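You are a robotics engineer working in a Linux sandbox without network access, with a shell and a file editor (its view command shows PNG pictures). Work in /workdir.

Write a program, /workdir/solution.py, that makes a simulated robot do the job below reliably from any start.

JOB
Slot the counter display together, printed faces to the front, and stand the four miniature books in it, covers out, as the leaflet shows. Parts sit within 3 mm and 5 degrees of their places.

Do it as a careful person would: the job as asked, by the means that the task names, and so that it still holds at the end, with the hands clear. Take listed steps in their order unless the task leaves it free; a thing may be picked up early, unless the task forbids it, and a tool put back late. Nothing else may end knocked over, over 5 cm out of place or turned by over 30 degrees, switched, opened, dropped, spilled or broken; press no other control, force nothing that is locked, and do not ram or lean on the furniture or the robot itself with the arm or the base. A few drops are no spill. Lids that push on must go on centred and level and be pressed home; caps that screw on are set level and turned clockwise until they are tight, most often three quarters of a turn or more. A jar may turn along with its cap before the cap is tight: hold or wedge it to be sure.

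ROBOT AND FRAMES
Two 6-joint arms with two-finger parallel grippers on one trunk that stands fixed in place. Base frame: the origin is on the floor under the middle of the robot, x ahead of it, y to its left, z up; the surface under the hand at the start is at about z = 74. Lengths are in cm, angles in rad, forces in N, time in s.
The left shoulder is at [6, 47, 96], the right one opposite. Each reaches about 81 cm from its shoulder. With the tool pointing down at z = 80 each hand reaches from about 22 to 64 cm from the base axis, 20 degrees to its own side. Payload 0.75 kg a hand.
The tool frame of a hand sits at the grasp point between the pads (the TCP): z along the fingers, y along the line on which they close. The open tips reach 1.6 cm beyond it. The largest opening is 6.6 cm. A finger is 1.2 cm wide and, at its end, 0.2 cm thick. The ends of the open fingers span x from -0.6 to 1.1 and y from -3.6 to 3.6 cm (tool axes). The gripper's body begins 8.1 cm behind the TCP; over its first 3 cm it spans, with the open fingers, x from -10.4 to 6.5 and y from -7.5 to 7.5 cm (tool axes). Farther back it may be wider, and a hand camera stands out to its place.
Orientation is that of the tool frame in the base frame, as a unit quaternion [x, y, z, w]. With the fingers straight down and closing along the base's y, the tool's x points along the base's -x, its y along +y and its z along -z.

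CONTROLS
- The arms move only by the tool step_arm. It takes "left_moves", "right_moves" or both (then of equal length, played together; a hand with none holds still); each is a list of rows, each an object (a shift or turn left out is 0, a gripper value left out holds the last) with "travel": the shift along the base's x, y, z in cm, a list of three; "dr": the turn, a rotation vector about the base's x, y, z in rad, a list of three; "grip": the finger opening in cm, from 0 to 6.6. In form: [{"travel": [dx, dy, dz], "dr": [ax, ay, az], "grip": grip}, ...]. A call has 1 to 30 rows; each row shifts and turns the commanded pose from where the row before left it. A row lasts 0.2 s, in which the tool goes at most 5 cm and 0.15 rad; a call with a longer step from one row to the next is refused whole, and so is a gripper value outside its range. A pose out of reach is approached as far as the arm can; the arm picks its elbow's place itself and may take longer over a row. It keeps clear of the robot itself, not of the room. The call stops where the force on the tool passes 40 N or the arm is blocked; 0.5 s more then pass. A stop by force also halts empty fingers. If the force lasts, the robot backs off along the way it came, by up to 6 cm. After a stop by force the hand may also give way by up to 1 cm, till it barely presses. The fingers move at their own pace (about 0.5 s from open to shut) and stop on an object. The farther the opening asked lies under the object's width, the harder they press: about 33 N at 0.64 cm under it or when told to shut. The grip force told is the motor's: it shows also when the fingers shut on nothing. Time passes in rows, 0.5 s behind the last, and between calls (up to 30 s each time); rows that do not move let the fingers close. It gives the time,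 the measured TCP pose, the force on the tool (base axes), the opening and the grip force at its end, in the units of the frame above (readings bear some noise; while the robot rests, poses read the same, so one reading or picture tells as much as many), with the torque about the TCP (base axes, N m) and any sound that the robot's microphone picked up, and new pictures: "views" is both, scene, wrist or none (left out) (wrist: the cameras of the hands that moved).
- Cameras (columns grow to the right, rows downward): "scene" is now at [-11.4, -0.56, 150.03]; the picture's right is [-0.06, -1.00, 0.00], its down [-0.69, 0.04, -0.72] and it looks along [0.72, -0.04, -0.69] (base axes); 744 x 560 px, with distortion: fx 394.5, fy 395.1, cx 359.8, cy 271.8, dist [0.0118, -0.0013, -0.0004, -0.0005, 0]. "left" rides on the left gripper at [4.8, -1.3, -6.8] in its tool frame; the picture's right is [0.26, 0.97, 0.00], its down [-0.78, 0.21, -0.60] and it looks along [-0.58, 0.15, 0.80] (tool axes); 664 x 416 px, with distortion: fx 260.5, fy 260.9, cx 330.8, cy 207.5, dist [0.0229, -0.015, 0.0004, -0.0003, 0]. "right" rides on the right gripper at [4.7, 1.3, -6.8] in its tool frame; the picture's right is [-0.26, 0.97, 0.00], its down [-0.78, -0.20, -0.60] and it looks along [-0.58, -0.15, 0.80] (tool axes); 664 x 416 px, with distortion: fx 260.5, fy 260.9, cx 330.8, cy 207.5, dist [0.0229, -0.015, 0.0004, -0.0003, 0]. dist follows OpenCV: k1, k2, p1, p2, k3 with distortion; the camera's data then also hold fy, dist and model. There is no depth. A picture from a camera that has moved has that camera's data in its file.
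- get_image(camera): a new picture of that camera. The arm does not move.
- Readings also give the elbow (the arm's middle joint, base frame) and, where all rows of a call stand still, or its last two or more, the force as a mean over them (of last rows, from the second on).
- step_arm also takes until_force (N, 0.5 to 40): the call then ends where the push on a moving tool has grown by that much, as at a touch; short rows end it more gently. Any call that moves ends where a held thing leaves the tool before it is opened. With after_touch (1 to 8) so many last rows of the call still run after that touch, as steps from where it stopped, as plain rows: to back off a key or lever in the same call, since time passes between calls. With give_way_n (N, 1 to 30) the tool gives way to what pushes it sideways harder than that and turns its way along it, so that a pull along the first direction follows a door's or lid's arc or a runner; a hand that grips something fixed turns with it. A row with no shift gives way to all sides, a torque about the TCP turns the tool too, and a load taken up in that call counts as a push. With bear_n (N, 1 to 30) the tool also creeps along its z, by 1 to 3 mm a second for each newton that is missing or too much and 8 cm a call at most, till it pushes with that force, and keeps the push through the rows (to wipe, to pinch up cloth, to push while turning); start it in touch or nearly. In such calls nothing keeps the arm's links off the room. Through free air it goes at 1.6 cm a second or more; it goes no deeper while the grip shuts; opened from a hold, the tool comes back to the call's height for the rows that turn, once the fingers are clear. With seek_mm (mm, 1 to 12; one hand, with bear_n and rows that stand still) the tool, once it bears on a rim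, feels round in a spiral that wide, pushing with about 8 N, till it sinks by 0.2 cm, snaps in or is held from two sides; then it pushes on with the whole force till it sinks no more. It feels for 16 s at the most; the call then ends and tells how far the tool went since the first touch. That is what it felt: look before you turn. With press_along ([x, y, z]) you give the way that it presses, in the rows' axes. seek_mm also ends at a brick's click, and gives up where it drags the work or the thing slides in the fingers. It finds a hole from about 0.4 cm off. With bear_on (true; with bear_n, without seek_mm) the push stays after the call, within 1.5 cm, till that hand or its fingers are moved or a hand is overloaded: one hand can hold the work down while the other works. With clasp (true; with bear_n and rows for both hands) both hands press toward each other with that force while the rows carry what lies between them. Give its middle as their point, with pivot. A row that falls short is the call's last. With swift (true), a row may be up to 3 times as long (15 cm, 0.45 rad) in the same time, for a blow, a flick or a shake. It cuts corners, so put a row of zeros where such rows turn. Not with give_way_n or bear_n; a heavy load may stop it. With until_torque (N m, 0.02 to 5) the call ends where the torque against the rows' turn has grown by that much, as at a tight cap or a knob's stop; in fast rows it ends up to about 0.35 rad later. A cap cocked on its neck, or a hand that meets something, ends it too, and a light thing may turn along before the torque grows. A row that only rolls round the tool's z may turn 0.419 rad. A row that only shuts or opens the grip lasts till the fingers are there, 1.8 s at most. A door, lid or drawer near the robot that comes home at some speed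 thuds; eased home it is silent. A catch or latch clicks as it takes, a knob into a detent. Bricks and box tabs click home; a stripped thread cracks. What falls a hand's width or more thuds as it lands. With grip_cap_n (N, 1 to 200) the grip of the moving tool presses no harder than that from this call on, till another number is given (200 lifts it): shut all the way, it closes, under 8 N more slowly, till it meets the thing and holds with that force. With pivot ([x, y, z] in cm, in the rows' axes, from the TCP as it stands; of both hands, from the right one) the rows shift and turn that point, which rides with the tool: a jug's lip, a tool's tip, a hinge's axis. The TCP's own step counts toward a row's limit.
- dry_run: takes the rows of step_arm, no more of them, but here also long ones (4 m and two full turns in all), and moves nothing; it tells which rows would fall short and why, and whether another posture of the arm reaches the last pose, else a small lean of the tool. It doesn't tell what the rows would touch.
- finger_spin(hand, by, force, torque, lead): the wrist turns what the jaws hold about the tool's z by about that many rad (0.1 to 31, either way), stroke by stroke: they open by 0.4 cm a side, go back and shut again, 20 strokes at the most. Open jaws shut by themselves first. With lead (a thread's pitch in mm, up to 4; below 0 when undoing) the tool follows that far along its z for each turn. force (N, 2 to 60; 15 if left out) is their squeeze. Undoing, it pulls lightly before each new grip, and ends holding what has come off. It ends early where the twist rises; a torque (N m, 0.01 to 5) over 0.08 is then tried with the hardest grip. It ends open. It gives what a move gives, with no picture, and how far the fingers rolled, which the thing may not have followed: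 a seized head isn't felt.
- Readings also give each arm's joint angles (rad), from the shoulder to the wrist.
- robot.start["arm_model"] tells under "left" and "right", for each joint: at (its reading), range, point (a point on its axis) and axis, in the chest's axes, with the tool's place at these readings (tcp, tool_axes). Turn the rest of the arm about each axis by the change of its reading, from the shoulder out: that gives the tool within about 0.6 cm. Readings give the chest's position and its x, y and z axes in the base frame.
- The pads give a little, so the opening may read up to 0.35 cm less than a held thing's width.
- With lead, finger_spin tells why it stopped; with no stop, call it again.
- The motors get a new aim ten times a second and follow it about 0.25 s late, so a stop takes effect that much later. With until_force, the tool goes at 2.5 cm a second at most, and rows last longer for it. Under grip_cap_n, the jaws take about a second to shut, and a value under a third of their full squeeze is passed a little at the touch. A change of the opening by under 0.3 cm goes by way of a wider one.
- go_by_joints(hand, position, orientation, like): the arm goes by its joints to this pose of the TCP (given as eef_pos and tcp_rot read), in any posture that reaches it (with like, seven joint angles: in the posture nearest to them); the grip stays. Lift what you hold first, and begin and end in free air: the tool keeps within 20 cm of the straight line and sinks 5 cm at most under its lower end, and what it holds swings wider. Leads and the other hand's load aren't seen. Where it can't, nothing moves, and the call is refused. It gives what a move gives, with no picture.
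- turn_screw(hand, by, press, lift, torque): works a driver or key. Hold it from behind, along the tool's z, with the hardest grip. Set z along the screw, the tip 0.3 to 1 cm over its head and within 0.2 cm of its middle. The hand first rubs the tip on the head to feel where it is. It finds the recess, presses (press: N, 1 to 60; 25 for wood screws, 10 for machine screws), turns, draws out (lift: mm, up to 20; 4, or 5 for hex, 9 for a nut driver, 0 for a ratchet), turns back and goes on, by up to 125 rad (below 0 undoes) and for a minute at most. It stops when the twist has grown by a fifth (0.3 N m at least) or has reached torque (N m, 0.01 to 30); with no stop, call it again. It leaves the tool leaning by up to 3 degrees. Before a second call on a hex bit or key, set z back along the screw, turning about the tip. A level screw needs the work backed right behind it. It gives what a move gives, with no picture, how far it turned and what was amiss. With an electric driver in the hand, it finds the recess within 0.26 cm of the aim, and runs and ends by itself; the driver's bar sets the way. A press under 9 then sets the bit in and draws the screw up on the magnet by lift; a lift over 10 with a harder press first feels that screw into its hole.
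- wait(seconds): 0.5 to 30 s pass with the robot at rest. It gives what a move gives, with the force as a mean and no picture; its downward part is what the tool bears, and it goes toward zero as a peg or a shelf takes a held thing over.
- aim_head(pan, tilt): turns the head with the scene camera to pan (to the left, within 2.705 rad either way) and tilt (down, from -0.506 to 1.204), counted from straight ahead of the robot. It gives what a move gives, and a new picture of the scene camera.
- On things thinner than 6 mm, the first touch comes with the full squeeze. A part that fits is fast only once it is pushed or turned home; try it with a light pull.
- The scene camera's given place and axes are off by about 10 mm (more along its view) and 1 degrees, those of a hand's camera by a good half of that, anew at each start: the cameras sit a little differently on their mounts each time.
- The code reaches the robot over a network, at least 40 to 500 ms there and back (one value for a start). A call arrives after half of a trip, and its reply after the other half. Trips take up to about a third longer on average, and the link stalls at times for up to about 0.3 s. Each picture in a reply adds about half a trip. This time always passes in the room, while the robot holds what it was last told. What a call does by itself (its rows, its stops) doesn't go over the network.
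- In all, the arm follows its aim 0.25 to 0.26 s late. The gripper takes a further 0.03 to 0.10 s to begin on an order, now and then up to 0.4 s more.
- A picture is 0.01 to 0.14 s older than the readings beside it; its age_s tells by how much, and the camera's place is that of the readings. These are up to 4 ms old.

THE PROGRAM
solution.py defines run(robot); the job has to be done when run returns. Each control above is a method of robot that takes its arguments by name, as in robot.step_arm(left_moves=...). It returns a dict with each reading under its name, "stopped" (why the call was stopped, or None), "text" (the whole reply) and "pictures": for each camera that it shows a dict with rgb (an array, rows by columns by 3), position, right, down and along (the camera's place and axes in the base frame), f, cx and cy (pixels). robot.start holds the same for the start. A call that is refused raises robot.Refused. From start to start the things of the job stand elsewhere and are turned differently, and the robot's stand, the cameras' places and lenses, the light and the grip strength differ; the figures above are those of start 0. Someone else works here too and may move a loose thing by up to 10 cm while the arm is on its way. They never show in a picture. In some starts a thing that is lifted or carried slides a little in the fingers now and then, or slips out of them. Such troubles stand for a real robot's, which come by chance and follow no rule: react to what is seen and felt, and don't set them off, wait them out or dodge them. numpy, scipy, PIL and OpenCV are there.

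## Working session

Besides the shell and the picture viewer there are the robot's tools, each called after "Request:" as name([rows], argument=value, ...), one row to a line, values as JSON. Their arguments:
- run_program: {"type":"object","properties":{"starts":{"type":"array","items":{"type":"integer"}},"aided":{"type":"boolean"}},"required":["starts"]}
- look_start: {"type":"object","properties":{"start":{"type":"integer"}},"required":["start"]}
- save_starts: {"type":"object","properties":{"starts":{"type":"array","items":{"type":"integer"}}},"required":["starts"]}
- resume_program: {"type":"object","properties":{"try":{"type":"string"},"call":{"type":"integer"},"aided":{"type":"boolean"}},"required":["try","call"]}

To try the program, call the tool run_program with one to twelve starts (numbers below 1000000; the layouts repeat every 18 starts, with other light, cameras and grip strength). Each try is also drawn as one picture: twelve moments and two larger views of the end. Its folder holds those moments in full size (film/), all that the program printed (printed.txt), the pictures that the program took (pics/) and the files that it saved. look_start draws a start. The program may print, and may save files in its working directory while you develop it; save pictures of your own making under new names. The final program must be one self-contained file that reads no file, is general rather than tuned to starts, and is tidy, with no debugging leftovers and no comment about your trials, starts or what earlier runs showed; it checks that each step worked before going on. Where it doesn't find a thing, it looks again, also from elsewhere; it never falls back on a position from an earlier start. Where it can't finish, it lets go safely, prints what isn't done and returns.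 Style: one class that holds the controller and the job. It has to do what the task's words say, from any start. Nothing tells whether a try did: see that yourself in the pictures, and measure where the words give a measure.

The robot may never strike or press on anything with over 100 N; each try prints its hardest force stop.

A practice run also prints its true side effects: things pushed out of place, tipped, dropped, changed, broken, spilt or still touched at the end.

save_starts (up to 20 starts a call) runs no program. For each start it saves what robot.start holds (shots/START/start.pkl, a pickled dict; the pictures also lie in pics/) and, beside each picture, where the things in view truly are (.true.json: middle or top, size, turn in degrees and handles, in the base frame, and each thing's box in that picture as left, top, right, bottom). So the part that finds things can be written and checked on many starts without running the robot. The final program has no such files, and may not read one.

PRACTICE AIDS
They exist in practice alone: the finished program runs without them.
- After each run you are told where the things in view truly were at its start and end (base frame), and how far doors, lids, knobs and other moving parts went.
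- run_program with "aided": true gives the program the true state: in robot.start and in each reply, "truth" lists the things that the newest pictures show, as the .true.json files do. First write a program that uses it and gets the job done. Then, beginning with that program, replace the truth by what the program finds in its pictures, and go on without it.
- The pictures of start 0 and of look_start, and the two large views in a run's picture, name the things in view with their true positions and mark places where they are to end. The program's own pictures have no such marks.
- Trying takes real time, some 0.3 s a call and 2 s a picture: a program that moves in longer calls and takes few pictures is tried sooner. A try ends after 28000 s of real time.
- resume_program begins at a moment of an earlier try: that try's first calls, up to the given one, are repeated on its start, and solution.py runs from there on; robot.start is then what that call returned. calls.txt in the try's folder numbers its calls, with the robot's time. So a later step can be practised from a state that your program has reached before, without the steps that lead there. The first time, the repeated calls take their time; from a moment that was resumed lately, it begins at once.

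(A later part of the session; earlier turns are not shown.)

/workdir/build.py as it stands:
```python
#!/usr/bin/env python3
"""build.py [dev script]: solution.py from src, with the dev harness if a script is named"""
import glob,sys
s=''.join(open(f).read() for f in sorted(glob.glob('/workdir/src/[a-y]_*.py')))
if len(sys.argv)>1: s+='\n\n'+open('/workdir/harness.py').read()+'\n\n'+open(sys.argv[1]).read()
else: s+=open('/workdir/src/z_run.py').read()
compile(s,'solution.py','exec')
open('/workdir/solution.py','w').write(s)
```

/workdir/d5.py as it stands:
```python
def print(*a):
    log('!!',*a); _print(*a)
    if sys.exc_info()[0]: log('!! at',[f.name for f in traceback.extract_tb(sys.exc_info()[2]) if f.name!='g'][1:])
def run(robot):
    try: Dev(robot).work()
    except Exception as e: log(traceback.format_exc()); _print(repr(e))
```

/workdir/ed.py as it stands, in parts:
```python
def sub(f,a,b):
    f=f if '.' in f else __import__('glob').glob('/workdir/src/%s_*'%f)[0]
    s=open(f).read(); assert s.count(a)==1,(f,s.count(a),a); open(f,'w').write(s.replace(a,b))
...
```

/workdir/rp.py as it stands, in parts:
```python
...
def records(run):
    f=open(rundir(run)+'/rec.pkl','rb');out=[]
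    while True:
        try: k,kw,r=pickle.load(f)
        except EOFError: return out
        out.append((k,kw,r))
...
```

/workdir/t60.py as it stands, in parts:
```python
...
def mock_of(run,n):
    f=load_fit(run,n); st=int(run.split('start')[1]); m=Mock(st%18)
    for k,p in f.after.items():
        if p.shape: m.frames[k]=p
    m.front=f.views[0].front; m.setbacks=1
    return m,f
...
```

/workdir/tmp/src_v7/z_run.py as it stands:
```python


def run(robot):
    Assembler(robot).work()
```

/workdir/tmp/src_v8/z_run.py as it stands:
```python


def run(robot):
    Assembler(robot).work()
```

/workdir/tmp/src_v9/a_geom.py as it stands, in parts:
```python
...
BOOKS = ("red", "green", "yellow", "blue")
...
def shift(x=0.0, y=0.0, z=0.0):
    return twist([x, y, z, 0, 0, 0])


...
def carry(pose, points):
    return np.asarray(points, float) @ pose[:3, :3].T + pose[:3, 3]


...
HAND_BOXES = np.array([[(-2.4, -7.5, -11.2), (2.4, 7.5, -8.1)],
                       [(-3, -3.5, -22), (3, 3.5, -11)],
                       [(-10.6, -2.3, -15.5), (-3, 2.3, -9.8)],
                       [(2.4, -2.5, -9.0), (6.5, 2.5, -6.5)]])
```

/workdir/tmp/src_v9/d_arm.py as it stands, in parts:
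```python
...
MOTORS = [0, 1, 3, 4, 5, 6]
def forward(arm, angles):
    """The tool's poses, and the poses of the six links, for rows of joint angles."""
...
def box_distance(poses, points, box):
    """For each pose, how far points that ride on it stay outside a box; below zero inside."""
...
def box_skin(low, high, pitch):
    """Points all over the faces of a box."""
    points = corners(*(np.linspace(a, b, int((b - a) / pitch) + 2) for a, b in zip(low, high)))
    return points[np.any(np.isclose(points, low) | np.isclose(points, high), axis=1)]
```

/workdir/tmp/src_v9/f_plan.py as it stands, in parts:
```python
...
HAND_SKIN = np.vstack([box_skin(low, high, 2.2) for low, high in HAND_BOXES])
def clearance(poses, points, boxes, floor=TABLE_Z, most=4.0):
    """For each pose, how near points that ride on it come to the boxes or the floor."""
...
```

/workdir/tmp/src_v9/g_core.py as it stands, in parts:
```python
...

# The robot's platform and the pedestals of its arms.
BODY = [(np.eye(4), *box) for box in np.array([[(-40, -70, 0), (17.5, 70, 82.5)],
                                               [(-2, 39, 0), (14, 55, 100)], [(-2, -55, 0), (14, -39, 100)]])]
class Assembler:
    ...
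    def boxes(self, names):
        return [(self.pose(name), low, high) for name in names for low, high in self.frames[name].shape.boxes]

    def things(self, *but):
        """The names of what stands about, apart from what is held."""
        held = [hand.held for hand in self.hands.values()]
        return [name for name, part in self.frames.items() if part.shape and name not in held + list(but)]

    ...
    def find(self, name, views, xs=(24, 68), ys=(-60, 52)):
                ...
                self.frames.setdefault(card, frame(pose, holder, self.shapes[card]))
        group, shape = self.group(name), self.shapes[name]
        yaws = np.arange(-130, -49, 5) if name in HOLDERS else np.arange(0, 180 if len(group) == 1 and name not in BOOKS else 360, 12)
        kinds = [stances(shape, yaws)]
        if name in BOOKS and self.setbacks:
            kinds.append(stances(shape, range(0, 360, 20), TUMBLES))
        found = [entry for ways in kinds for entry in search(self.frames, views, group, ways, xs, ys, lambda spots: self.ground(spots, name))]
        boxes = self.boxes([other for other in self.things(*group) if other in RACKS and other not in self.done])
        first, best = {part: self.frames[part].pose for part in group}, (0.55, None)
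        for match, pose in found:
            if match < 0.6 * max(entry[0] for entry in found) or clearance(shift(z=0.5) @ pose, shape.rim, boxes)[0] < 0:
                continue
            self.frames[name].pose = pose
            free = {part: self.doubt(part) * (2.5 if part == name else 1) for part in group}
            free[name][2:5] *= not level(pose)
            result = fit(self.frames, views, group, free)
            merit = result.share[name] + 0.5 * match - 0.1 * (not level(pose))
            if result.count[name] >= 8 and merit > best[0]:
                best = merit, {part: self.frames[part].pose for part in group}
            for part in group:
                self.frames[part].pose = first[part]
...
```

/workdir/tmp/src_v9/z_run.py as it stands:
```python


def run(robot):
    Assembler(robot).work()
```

View /workdir/tmp/a.png

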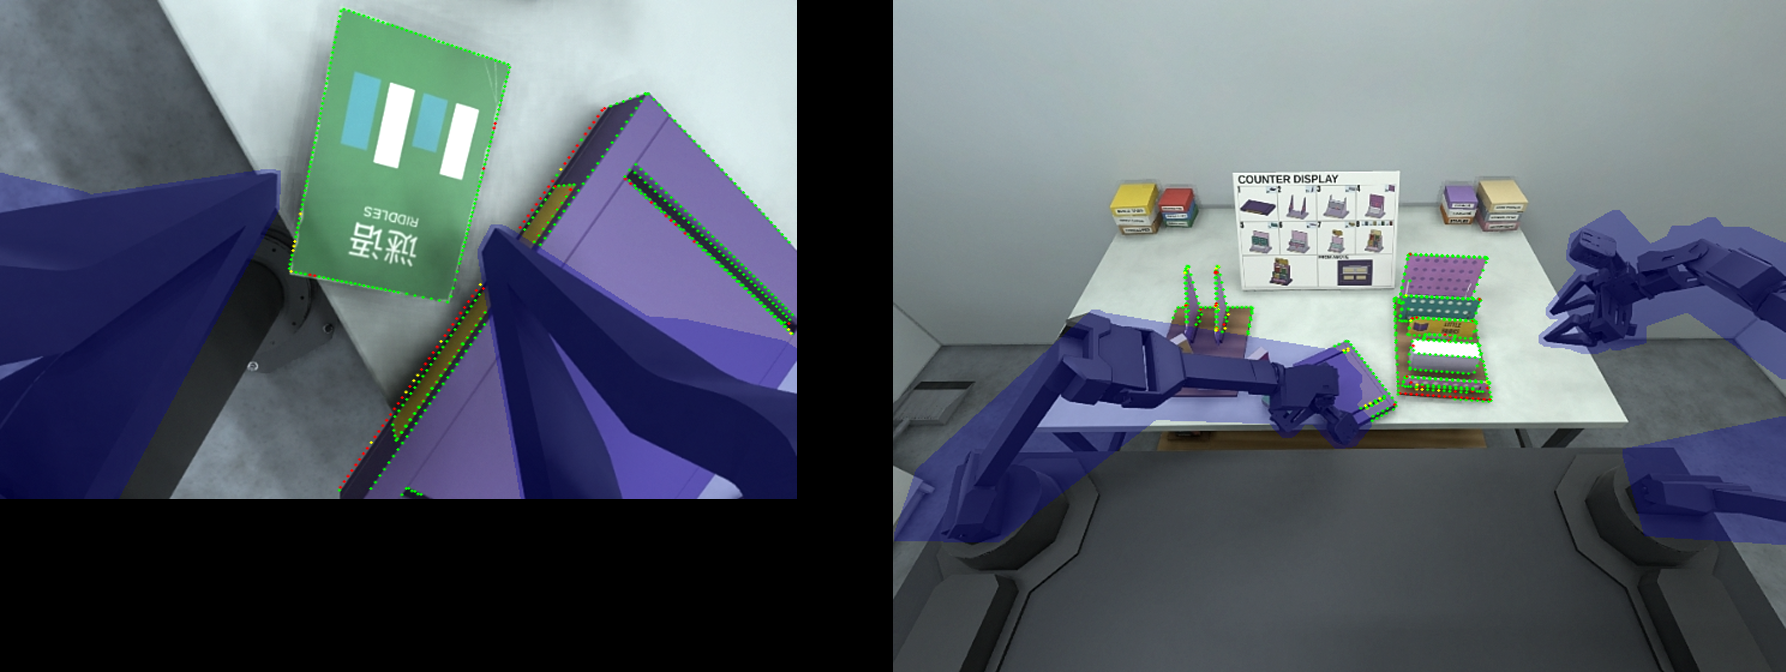

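```bash
cd /workdir && cat > t62.py <<'EOF'
from t60 import *
rec=records('030_start2')
for i in (187,190,217): print(rec[i][2]['text'][-700:]); print(rec[i][1]['left_moves'][-1])
m,f=mock_of('030_start2',44); h=m.hands['left']
for i in (181,184,187,188,189,190,199,202,205,214,217):
    q=np.array(rec[i][2]['left_joint angles'])[MOTORS]; T=forward(h.arm,q)[0][0]
    P=carry(T,HAND_SKIN); d=box_distance(T[None],HAND_SKIN,BODY[0])
    print(i,T[:3,3],d,[box_distance(T[None],box_skin(*b,1),BODY[0])[0].round(2) for b in HAND_BOXES],P[P[:,0].argmin()])
EOF
python3 t62.py
```

```text
ce: [-0.1, -0.1, 1.2]
left_wrist_torque: [0.08, 0.06, 0.02]
left_finger_gap: 6.63
left_finger_force: 0.0
left_joint angles: [1.248, 0.813, 0.0, 1.321, -0.475, 1.279, -0.862]
left_elbow: [14.04, 22.48, 112.24]
right_eef_pos: [31.92, -38.38, 100.78]
right_tcp_rot: [-0.504, 0.815, 0.132, 0.255]
right_force: [0.5, 0.1, 0.3]
right_wrist_torque: [0.02, 0.03, 0.0]
right_finger_gap: 6.61
right_finger_force: 0.1
right_joint angles: [-0.04, -0.482, 0.0, 2.318, 0.579, 1.079, -1.37]
right_elbow: [-2.58, -46.53, 125.16]
left joints allow a turn about the tool's z of: [0.0, -3.84]
chest position: [0.0, 0.01, 95.98]
chest axes: [[1.0, 0.0, 0.0], [0.0, 1.0, 0.0], [0.0, 0.0, 1.0]]
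head pan, tilt: [0.0, 0.85]
{'travel': [0.07842936249048194, 0.09866175665821686, -0.2153088800207854], 'dr': [-0.0006737905811864308, 0.0013505960575476376, 0.000773237864005227]}
orce: [-0.4, 1.6, 0.7]
left_wrist_torque: [0.07, 0.0, 0.03]
left_finger_gap: 6.63
left_finger_force: 0.1
left_joint angles: [1.271, 0.808, 0.0, 1.302, -0.468, 1.349, -0.869]
left_elbow: [13.5, 22.03, 112.43]
right_eef_pos: [31.92, -38.38, 100.78]
right_tcp_rot: [-0.504, 0.815, 0.132, 0.255]
right_force: [0.0, -0.2, -0.3]
right_wrist_torque: [0.0, 0.04, 0.0]
right_finger_gap: 6.61
right_finger_force: 0.0
right_joint angles: [-0.04, -0.482, 0.0, 2.318, 0.579, 1.079, -1.37]
right_elbow: [-2.58, -46.53, 125.16]
left joints allow a turn about the tool's z of: [0.0, -3.84]
chest position: [0.0, 0.01, 95.98]
chest axes: [[1.0, 0.0, 0.0], [0.0, 1.0, 0.0], [0.0, 0.0, 1.0]]
head pan, tilt: [0.0, 0.85]
{'travel': [0.07425440950046891, 0.10363500190572239, -0.2124967415362562], 'dr': [-0.0004606988827543653, 0.0016141879401594889, 0.0002988408250441324]}
[0.09, 0.05, 0.05]
left_finger_gap: 6.63
left_finger_force: 0.1
left_joint angles: [1.237, 0.791, 0.0, 1.382, -0.48, 1.21, -0.834]
left_elbow: [14.39, 22.67, 112.86]
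right_eef_pos: [31.92, -38.38, 100.78]
right_tcp_rot: [-0.504, 0.815, 0.132, 0.255]
right_force: [-0.2, 0.4, 0.8]
right_mean force: [0.05, -0.15, -0.1]
right_wrist_torque: [-0.02, -0.01, -0.06]
right_finger_gap: 6.61
right_finger_force: 0.1
right_joint angles: [-0.04, -0.482, 0.0, 2.318, 0.579, 1.079, -1.37]
right_elbow: [-2.58, -46.53, 125.16]
left joints allow a turn about the tool's z of: [0.0, -3.84]
chest position: [0.0, 0.01, 95.98]
chest axes: [[1.0, 0.0, 0.0], [0.0, 1.0, 0.0], [0.0, 0.0, 1.0]]
head pan, tilt: [0.0, 0.85]
{'travel': [0.0, 0.0, 0.0], 'dr': [0.0, 0.0, 0.0]}
181 [28.38  4.72 80.01] [1.] [np.float32(3.41), np.float32(6.27), np.float32(1.0), np.float32(9.23)] [15.21 -5.88 88.51]
184 [29.34  5.33 78.48] [0.58] [np.float32(2.7), np.float32(5.52), np.float32(0.4), np.float32(9.52)] [16.11 -5.19 86.98]
187 [29.22  5.18 78.8 ] [0.43] [np.float32(2.84), np.float32(5.64), np.float32(0.43), np.float32(9.53)] [15.95 -5.41 87.15]
188 [28.97  5.13 79.13] [0.2] [np.float32(2.95), np.float32(5.76), np.float32(0.2), np.float32(9.44)] [15.73 -5.55 87.41]
189 [28.6   5.22 79.49] [0.2] [np.float32(3.08), np.float32(5.84), np.float32(0.2), np.float32(9.24)] [15.41 -5.62 87.65]
190 [28.1   5.28 79.82] [0.36] [np.float32(3.22), np.float32(5.83), np.float32(0.35), np.float32(8.96)] [14.88 -5.67 87.76]
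199 [29.79  5.92 78.02] [0.94] [np.float32(2.8), np.float32(5.54), np.float32(0.72), np.float32(9.73)] [16.56 -4.43 86.72]
202 [29.26  5.46 78.66] [0.47] [np.float32(2.62), np.float32(5.5), np.float32(0.47), np.float32(9.4)] [15.94 -4.95 87.14]
205 [28.7   5.42 79.35] [0.07] [np.float32(2.8), np.float32(5.65), np.float32(0.07), np.float32(9.14)] [15.39 -5.25 87.53]
214 [29.52  5.96 78.21] [0.74] [np.float32(2.59), np.float32(5.39), np.float32(0.42), np.float32(9.51)] [16.22 -4.4  86.8 ]
217 [29.45  5.74 78.19] [0.7] [np.float32(2.57), np.float32(5.39), np.float32(0.4), np.float32(9.47)] [16.21 -4.63 86.85]
```

```bash
cd /workdir && cat slips.py; for r in 024 025 026 027 028 029; do echo "== $r: $(ls -d runs/${r}_* | wc -l)"; grep -h -iE "Trouble|Not in place" runs/${r}_*/printed.txt | sort | uniq -c | sort -rn | head -12; done
```

```text
import re,sys,glob
import numpy as np
for d in sorted(glob.glob('/workdir/runs/%s_*'%sys.argv[1])):
    held=None; out=[]
    for l in open(d+'/log.txt'):
        m=re.search(r'TAKE ([a-z ]+) cost',l)
        if m: name=m[1]
        if re.search(r'gap \w+ 0.0 ->',l) and 'name' in dir(): held=name
        elif re.search(r' gap ',l): held=None
        m=re.search(r'fit#(\d+) \S+ ([a-z ]+) \d+/(\S+).*moved \[([^]]*)\]',l)
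        if m and held==m[2]:
            v=np.array(m[4].split(),float)
            if np.abs(v[:3]).max()>.6 or np.abs(v[3:]).max()>3.5: out.append('#%s %s %s'%(m[1],m[2],v.round(1)))
    print(d[-11:],*out,sep='\n   ')
== 024: 12
     17 Trouble: the right hand cannot reach
      8 Trouble: the left hand finds no free way
      6 Trouble: the step does not go in
      6 Trouble: the middle does not go home
      5 Trouble: the plinth is not to be seen
      2 Trouble: the plinth is not where it was
      2 Not in place: step, back, middle, lip, header, red, green, yellow, blue
      1 Trouble: the step is not where it was
      1 Trouble: the right hand finds no free way
      1 Trouble: the right arm was stopped: stopped in row 5 (right hand): the force on the tool passed its limit at 42 N (the readings are from after the stop); the commanded pose is now the measured one
      1 Trouble: the left side is no longer in its place
      1 Trouble: the cross holder is not to be seen
== 025: 1
== 026: 12
      7 Trouble: the step is not where it was
      6 Trouble: there is no way to grasp the lip
      4 Trouble: the plinth does not come to its place
      3 Trouble: the plinth is not where it was
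      2 Trouble: the plinth is not to be seen
      1 Trouble: there is no way to grasp the step
      1 Trouble: the right arm was stopped: stopped in row 14 (right hand): the held thing left the tool; the commanded pose is now the measured one
      1 Trouble: the right arm was stopped: stopped in row 13 (right hand): the held thing left the tool; the commanded pose is now the measured one
      1 Trouble: the red is not where it was
      1 Trouble: the left arm was stopped: stopped in row 30 (left hand): the held thing left the tool; the commanded pose is now the measured one
      1 Not in place: lip, header, red, green, yellow, blue
      1 Not in place: left side, right side, step, back, middle, lip, header, red, green, yellow, blue
== 027: 12
     10 Trouble: the step is not where it was
      5 Trouble: the header does not go in
      1 Trouble: the plinth is not where it was
      1 Trouble: the left arm was stopped: stopped in row 6 (left hand): the held thing left the tool; the commanded pose is now the measured one
      1 Not in place: step, back, middle, lip, header, red, green, yellow, blue
== 028: 12
      6 Trouble: the plinth does not come to its place
      5 Trouble: there is no way to grasp the left side
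      2 Not in place: left side, right side, step, back, middle, lip, header, red, green, yellow, blue
      1 Trouble: the plinth is not where it was
      1 Trouble: the left side is not to be seen
      1 Trouble: the left hand cannot reach
      1 Trouble: the left arm was stopped: stopped in row 25 (left hand): the held thing left the tool; the commanded pose is now the measured one
      1 Trouble: the left arm was stopped: stopped in row 14 (left hand): the held thing left the tool; the commanded pose is now the measured one
== 029: 12
      6 Trouble: the red is not to be seen
      6 Trouble: the green is not to be seen
      1 Trouble: the left arm was stopped: stopped in row 6 (left hand): the held thing left the tool; the commanded pose is now the measured one
      1 Trouble: the left arm was stopped: stopped in row 19 (left hand): the held thing left the tool; the commanded pose is now the measured one
      1 Trouble: the left arm was stopped: stopped in row 10 (left hand): the held thing left the tool; the commanded pose is now the measured one
      1 Trouble: the blue is not where it was
      1 Not in place: red, green, yellow, blue
      1 Not in place: green, blue
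```

```bash
cd /workdir && for d in runs/0[12]*; do if grep -q "held thing left" $d/printed.txt 2>/dev/null; then echo "== $d"; grep -E "TAKE|held thing left|!! at|LINED|PUSHED" $d/log.txt | grep -B2 -A1 "held thing left" | cut -c1-130; fi; done
```

```text
== runs/023_start39
[414 874s]  PUSHED to -0.10 blue ends [-0.02  0.04 -0.02] [-0.02  0.04 -0.01] lean 0.3 mid [-0.03  0.02 -0.02] true [ 0.01 -0.09 -
[419 882s] TAKE red cost 0.0 tilt 0
!! Trouble: the left arm was stopped: stopped in row 6 (left hand): the held thing left the tool; the commanded pose is now the me
!! at ['assemble', 'next_book', 'turn_book', 'take', 'take', 'slide', 'slide', 'play', 'send']
[437 921s] TAKE red cost 0.3 tilt 0
!! Trouble: the left arm was stopped: stopped in row 6 (left hand): the held thing left the tool; the commanded pose is now the me
!! at ['assemble', 'next_book', 'turn_book', 'take', 'take', 'slide', 'slide', 'play', 'send']
== runs/026_start68
!! Trouble: the left arm was stopped: stopped in row 30 (left hand): the held thing left the tool; the commanded pose is now the m
!! at ['assemble', 'set_plinth', 'set_plinth', 'drag', 'drag', 'play', 'send']
== runs/026_start69
!! Trouble: the right arm was stopped: stopped in row 14 (right hand): the held thing left the tool; the commanded pose is now the
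!! at ['assemble', 'set_plinth', 'set_plinth', 'drag', 'drag', 'play', 'send']
== runs/026_start79
[250 456s]  PUSHED to 1.50 middle ends [-0.01  0.04  1.48] [-0.01  0.05  1.49] lean 0.1 mid [-0.01  0.03  1.48] true [-0.03  0.02 
[258 467s] TAKE lip cost 2.1 tilt 0
!! Trouble: the right arm was stopped: stopped in row 13 (right hand): the held thing left the tool; the commanded pose is now the
!! at ['assemble', 'fit_in', 'fit_in', 'fetch', 'travel', 'play', 'send']
== runs/027_start83
[332 773s]  PUSHED to -0.10 header ends [-0.05  0.06 -0.05] [-0.05  0.07 -0.03] lean 0.1 mid [-0.06  0.05 -0.04] true [-0.01  0.06
[345 808s] TAKE red cost 0.7 tilt 35
!! Trouble: the left arm was stopped: stopped in row 6 (left hand): the held thing left the tool; the commanded pose is now the me
!! at ['assemble', 'fit_in', 'fit_in', 'fetch', 'take', 'take', 'slide', 'slide', 'play', 'send']
== runs/028_start100
[26 70s] TAKE left side cost 1.2 tilt 30
!! Trouble: the left arm was stopped: stopped in row 14 (left hand): the held thing left the tool; the commanded pose is now the m
!! at ['assemble', 'fit_in', 'fit_in', 'fetch', 'travel', 'play', 'send']
== runs/028_start104
!! Trouble: the left arm was stopped: stopped in row 25 (left hand): the held thing left the tool; the commanded pose is now the m
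!! at ['assemble', 'set_plinth', 'set_plinth', 'drag', 'drag', 'play', 'send']
== runs/029_start114
[385 877s]  PUSHED to -0.10 yellow ends [0.   0.06 0.04] [0.   0.09 0.06] lean -0.1 mid [-0.01  0.08  0.05] true [0.11 0.05 0.1 ] 
[391 891s] TAKE green cost 1.5 tilt 35
!! Trouble: the left arm was stopped: stopped in row 19 (left hand): the held thing left the tool; the commanded pose is now the m
!! at ['assemble', 'fit_in', 'fit_in', 'fetch', 'travel', 'play', 'send']
== runs/029_start120
[288 695s]  PUSHED to -0.10 header ends [ 0.    0.08 -0.06] [ 0.   -0.04  0.08] lean -0.1 mid [-0.04  0.03  0.01] true [0.1 0.  0.
[300 726s] TAKE red cost 0.8 tilt 35
!! Trouble: the left arm was stopped: stopped in row 10 (left hand): the held thing left the tool; the commanded pose is now the m
!! at ['assemble', 'fit_in', 'fit_in', 'fetch', 'travel', 'play', 'send']
== runs/029_start123
[438 974s]  PUSHED to -0.10 blue ends [ 0.11  0.01 -0.05] [ 0.11 -0.02 -0.  ] lean -0.0 mid [ 0.08 -0.   -0.03] true [ 0.04 -0.04 
[444 989s] TAKE red cost 2.1 tilt 25
!! Trouble: the left arm was stopped: stopped in row 6 (left hand): the held thing left the tool; the commanded pose is now the me
!! at ['assemble', 'fit_in', 'fit_in', 'fetch', 'take', 'take', 'slide', 'slide', 'play', 'send']
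```

```bash
cd /workdir && cat ed.py && python3 - <<'EOF'
from ed import *
sub('g','''# The robot's platform and the pedestals of its arms.
BODY = [(np.eye(4), *box) for box in np.array([[(-40, -70, 0), (17.5, 70, 82.5)],''','''# The robot's platform, with the berth that the arms give it, and their pedestals.
BODY = [(np.eye(4), *box) for box in np.array([[(-40, -70, 0), (19, 70, 84)],''')
sub('g','''        first, best = {part: self.frames[part].pose for part in group}, (0.55, None)
        for match, pose in found:
            if match < 0.6 * max(entry[0] for entry in found) or clearance(shift(z=0.5) @ pose, shape.rim, boxes)[0] < 0:
                continue
''','''        books = self.boxes([other for other in self.things(name) if other in BOOKS and name in BOOKS])
        first, best = {part: self.frames[part].pose for part in group}, (0.55, None)
        for match, pose in found:
            taken = min(clearance(shift(z=0.5) @ pose, shape.rim, boxes), clearance(pose, shape.boxes.mean(1), books)) < 0
            if taken or match < 0.6 * max(entry[0] for entry in found):
                continue
''')
EOF
(python3 mock.py "m.assemble(); m.withdraw()" 0 1 2 3 4 5 6 7 8 > tmp/mock_a.txt &  python3 mock.py "m.assemble(); m.withdraw()" 9 10 11 12 13 14 15 16 17 > tmp/mock_b.txt; wait); cat tmp/mock_a.txt tmp/mock_b.txt | cut -c1-420; echo; cut -c1-420 tmp/mock_before.txt
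```

```text
def sub(f,a,b):
    f=f if '.' in f else __import__('glob').glob('/workdir/src/%s_*'%f)[0]
    s=open(f).read(); assert s.count(a)==1,(f,s.count(a),a); open(f,'w').write(s.replace(a,b))
def between(f,a,b,new):
    f=f if '.' in f else __import__('glob').glob('/workdir/src/%s_*'%f)[0]
    s=open(f).read(); i=s.index(a); j=s.index(b,i) if b else len(s); open(f,'w').write(s[:i]+new+s[j:])
0 [36.  -6.1] 506s 190p 20cpu step:0.0 t0 | put [  6. -28.] -87 | drag 40 r3.0 f4.4 | left:1.2 t30 | righ:1.2 t30 | step:0.7 t0 | back:1.5 t30 | midd:0.0 t0 | lip:2.2 t0 | head:0.0 t0 | red:2.0 t35 | yell:2.1 t35 | gree:2.0 t35 | blue:2.0 t35
1 [39.   0.8] 483s 192p 16cpu drag 77 r1.2 f2.2 | drag 50 r2.2 f2.2 | left:0.8 t20 | righ:0.8 t20 | step:1.9 t10 | back:5.5 t46 | midd:1.4 t10 | lip:2.6 t10 | head:0.7 t20 | red:1.6 t35 | yell:2.6 t25 | blue:2.3 t30 | gree:3.7 t25
2 [36.   -3.35] 512s 190p 18cpu step:0.0 t0 | put [  4. -22.] -95 | drag 109 r2.4 f4.4 | left:0.8 t20 | righ:0.8 t20 | step:0.7 t0 | back:0.8 t20 | midd:0.0 t0 | lip:2.2 t0 | head:0.3 t10 | yell:2.3 t30 | gree:2.0 t35 | blue:2.3 t30 | red:2.0 t35
3 [36. -9.] 537s 196p 30cpu step:0.0 t0 | put [  8. -27.] -77 | drag -124 r2.0 f4.4 | left:1.2 t30 | righ:1.6 t40 | step:0.7 t0 | back:0.0 t0 | midd:0.0 t0 | lip:2.2 t0 | head:0.0 t0 | yell:2.0 t35 | gree:1.6 t35 | blue:2.0 t35 | TURN | red:2.3 t0 | put [-0. -0.] 140 | red:2.0 t35
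4 [ 41.  -10.2] 429s 186p 23cpu drag 39 r2.4 f4.1 | left:2.1 t40 | righ:2.2 t40 | step:1.0 t0 | back:6.6 t18 | midd:0.0 t0 | lip:2.2 t0 | head:0.0 t0 | yell:2.0 t35 | red:2.1 t35 | blue:2.0 t35 | gree:2.2 t35
5 [36.  -6.2] 499s 192p 20cpu drag -129 r2.0 f2.7 | drag -41 r2.0 f4.4 | left:1.2 t30 | righ:1.2 t30 | step:0.7 t0 | back:1.1 t20 | midd:0.0 t0 | lip:2.2 t0 | head:0.0 t0 | red:2.0 t35 | yell:2.0 t35 | gree:2.0 t35 | blue:2.0 t35
6 [36.   -6.25] 460s 186p 18cpu drag -87 r3.9 f4.4 | left:1.2 t30 | righ:1.2 t30 | step:0.7 t0 | back:1.0 t30 | midd:0.0 t0 | lip:2.2 t0 | head:0.0 t0 | red:2.3 t30 | yell:2.5 t35 | gree:2.0 t35 | blue:2.0 t35
7 [36.  -6.1] 490s 190p 22cpu step:0.0 t0 | put [  4. -28.] -80 | drag -34 r3.7 f9.4 | left:1.2 t30 | righ:1.2 t30 | step:0.7 t0 | back:0.3 t10 | midd:0.0 t0 | lip:2.2 t0 | head:0.0 t0 | red:2.0 t35 | yell:2.0 t35 | gree:2.0 t35 | blue:2.1 t35
8 [41.   -6.25] 495s 190p 19cpu step:0.0 t0 | put [ 2. -4.] -80 | drag -61 r2.3 f4.4 | left:1.6 t40 | righ:1.6 t40 | step:1.0 t0 | back:6.8 t25 | midd:0.4 t10 | lip:2.2 t0 | head:0.3 t10 | red:2.0 t35 | yell:2.6 t25 | blue:2.0 t35 | gree:3.2 t25
9 [36.  -3.7] 466s 186p 20cpu drag 64 r2.4 f9.4 | left:0.8 t20 | righ:0.8 t20 | step:0.7 t0 | back:0.3 t10 | midd:0.0 t0 | lip:2.2 t0 | head:0.3 t10 | red:2.0 t35 | yell:2.4 t30 | gree:2.0 t35 | blue:2.3 t30
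10 [41.   -1.85] 465s 186p 16cpu drag -9 r2.4 f4.4 | left:1.2 t30 | righ:1.0 t20 | step:1.8 t10 | back:5.7 t46 | midd:0.3 t10 | lip:2.6 t10 | head:0.7 t20 | red:1.6 t35 | yell:2.0 t35 | gree:2.0 t35 | blue:2.2 t35
11 [41.   -5.95] 469s 186p 15cpu drag 9 r2.4 f4.4 | left:1.6 t40 | righ:1.4 t30 | step:0.9 t0 | back:1.9 t45 | midd:0.3 t10 | lip:2.2 t0 | head:0.3 t10 | red:2.0 t35 | yell:2.0 t35 | gree:2.0 t35 | blue:2.0 t35
12 [36.   -5.95] 471s 186p 23cpu drag 172 r2.2 f2.1 | left:1.2 t30 | righ:1.2 t30 | step:0.7 t0 | back:2.6 t21 | midd:0.0 t0 | lip:2.2 t0 | head:0.0 t0 | red:2.0 t35 | yell:2.2 t35 | gree:2.9 t35 | blue:2.0 t35
13 [36.    3.95] 512s 190p 24cpu step:0.0 t0 | put [  4. -14.] -91 | drag -141 r1.7 f3.8 | left:0.4 t10 | righ:0.4 t10 | step:2.9 t20 | back:1.0 t30 | midd:1.3 t10 | lip:3.0 t20 | head:0.7 t20 | red:1.6 t35 | yell:2.3 t30 | gree:2.0 t35 | blue:2.6 t25
14 [39.    3.35] 485s 186p 20cpu drag 31 r1.9 f1.1 | left:0.8 t20 | righ:0.4 t10 | step:3.1 t20 | back:1.5 t45 | midd:1.9 t10 | lip:3.0 t20 | head:1.0 t30 | red:1.6 t35 | yell:2.3 t30 | gree:2.0 t35 | blue:2.3 t30
15 [36.   -5.95] 477s 186p 20cpu drag 119 r2.2 f1.5 | left:1.2 t30 | righ:1.2 t30 | step:0.7 t0 | back:0.5 t10 | midd:0.0 t0 | lip:2.2 t0 | head:0.0 t0 | yell:2.1 t35 | gree:2.0 t35 | blue:2.0 t35 | red:2.6 t25
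16 [36.  -3.2] 498s 190p 21cpu step:0.0 t0 | put [  6. -27.] -87 | drag -85 r1.6 f4.4 | left:0.8 t20 | righ:0.8 t20 | step:0.7 t0 | back:1.0 t30 | midd:0.0 t0 | lip:2.2 t0 | head:0.3 t10 | red:2.0 t35 | yell:2.3 t30 | gree:2.0 t35 | blue:2.3 t30
17 [36.   -6.25] 476s 186p 18cpu drag -86 r4.0 f4.4 | left:1.2 t30 | righ:1.2 t30 | step:0.7 t0 | back:1.3 t30 | midd:0.0 t0 | lip:2.2 t0 | head:0.0 t0 | red:2.0 t35 | yell:2.0 t35 | gree:2.0 t35 | blue:2.0 t35

0 [36.  -6.1] 504s 190p 19cpu step:0.0 t0 | put [  6. -28.] -87 | drag 40 r3.0 f4.4 | left:1.2 t30 | righ:1.2 t30 | step:0.7 t0 | back:1.5 t30 | midd:0.0 t0 | lip:2.2 t0 | head:0.0 t0 | red:0.9 t35 | yell:2.0 t35 | gree:1.5 t35 | blue:2.0 t35
3 [36. -9.] 532s 196p 27cpu step:0.0 t0 | put [  8. -27.] -77 | drag -124 r2.0 f4.4 | left:1.2 t30 | righ:1.6 t40 | step:0.7 t0 | back:0.0 t0 | midd:0.0 t0 | lip:2.2 t0 | head:0.0 t0 | yell:2.0 t35 | gree:0.9 t35 | blue:2.0 t35 | TURN | red:0.0 t0 | put [-0. -0.] -100 | red:1.5 t35
5 [36.  -6.2] 501s 192p 24cpu drag -129 r2.0 f2.7 | drag -41 r2.0 f4.4 | left:1.2 t30 | righ:1.2 t30 | step:0.7 t0 | back:1.1 t20 | midd:0.0 t0 | lip:2.2 t0 | head:0.0 t0 | red:0.9 t35 | yell:2.0 t35 | gree:1.5 t35 | blue:2.0 t35
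6 [36.   -6.25] 469s 186p 23cpu drag -87 r3.9 f4.4 | left:1.2 t30 | righ:1.2 t30 | step:0.7 t0 | back:1.0 t30 | midd:0.0 t0 | lip:2.2 t0 | head:0.0 t0 | red:0.9 t35 | yell:2.5 t35 | gree:1.5 t35 | blue:2.0 t35
10 [41.   -1.85] 456s 186p 18cpu drag -9 r2.4 f4.4 | left:1.2 t30 | righ:1.0 t20 | step:1.8 t10 | back:5.7 t46 | midd:0.3 t10 | lip:2.6 t10 | head:0.7 t20 | red:0.9 t35 | yell:2.0 t35 | gree:1.5 t35 | blue:2.0 t35
12 [36.   -5.95] 469s 186p 19cpu drag 172 r2.2 f2.1 | left:1.2 t30 | righ:1.2 t30 | step:0.7 t0 | back:2.6 t21 | midd:0.0 t0 | lip:2.2 t0 | head:0.0 t0 | red:0.9 t35 | yell:2.2 t35 | gree:2.0 t35 | blue:2.0 t35
```

```bash
cd /workdir && ./build.py d5.py && cp -r src tmp/src_v10
```

```text
(no output)
```

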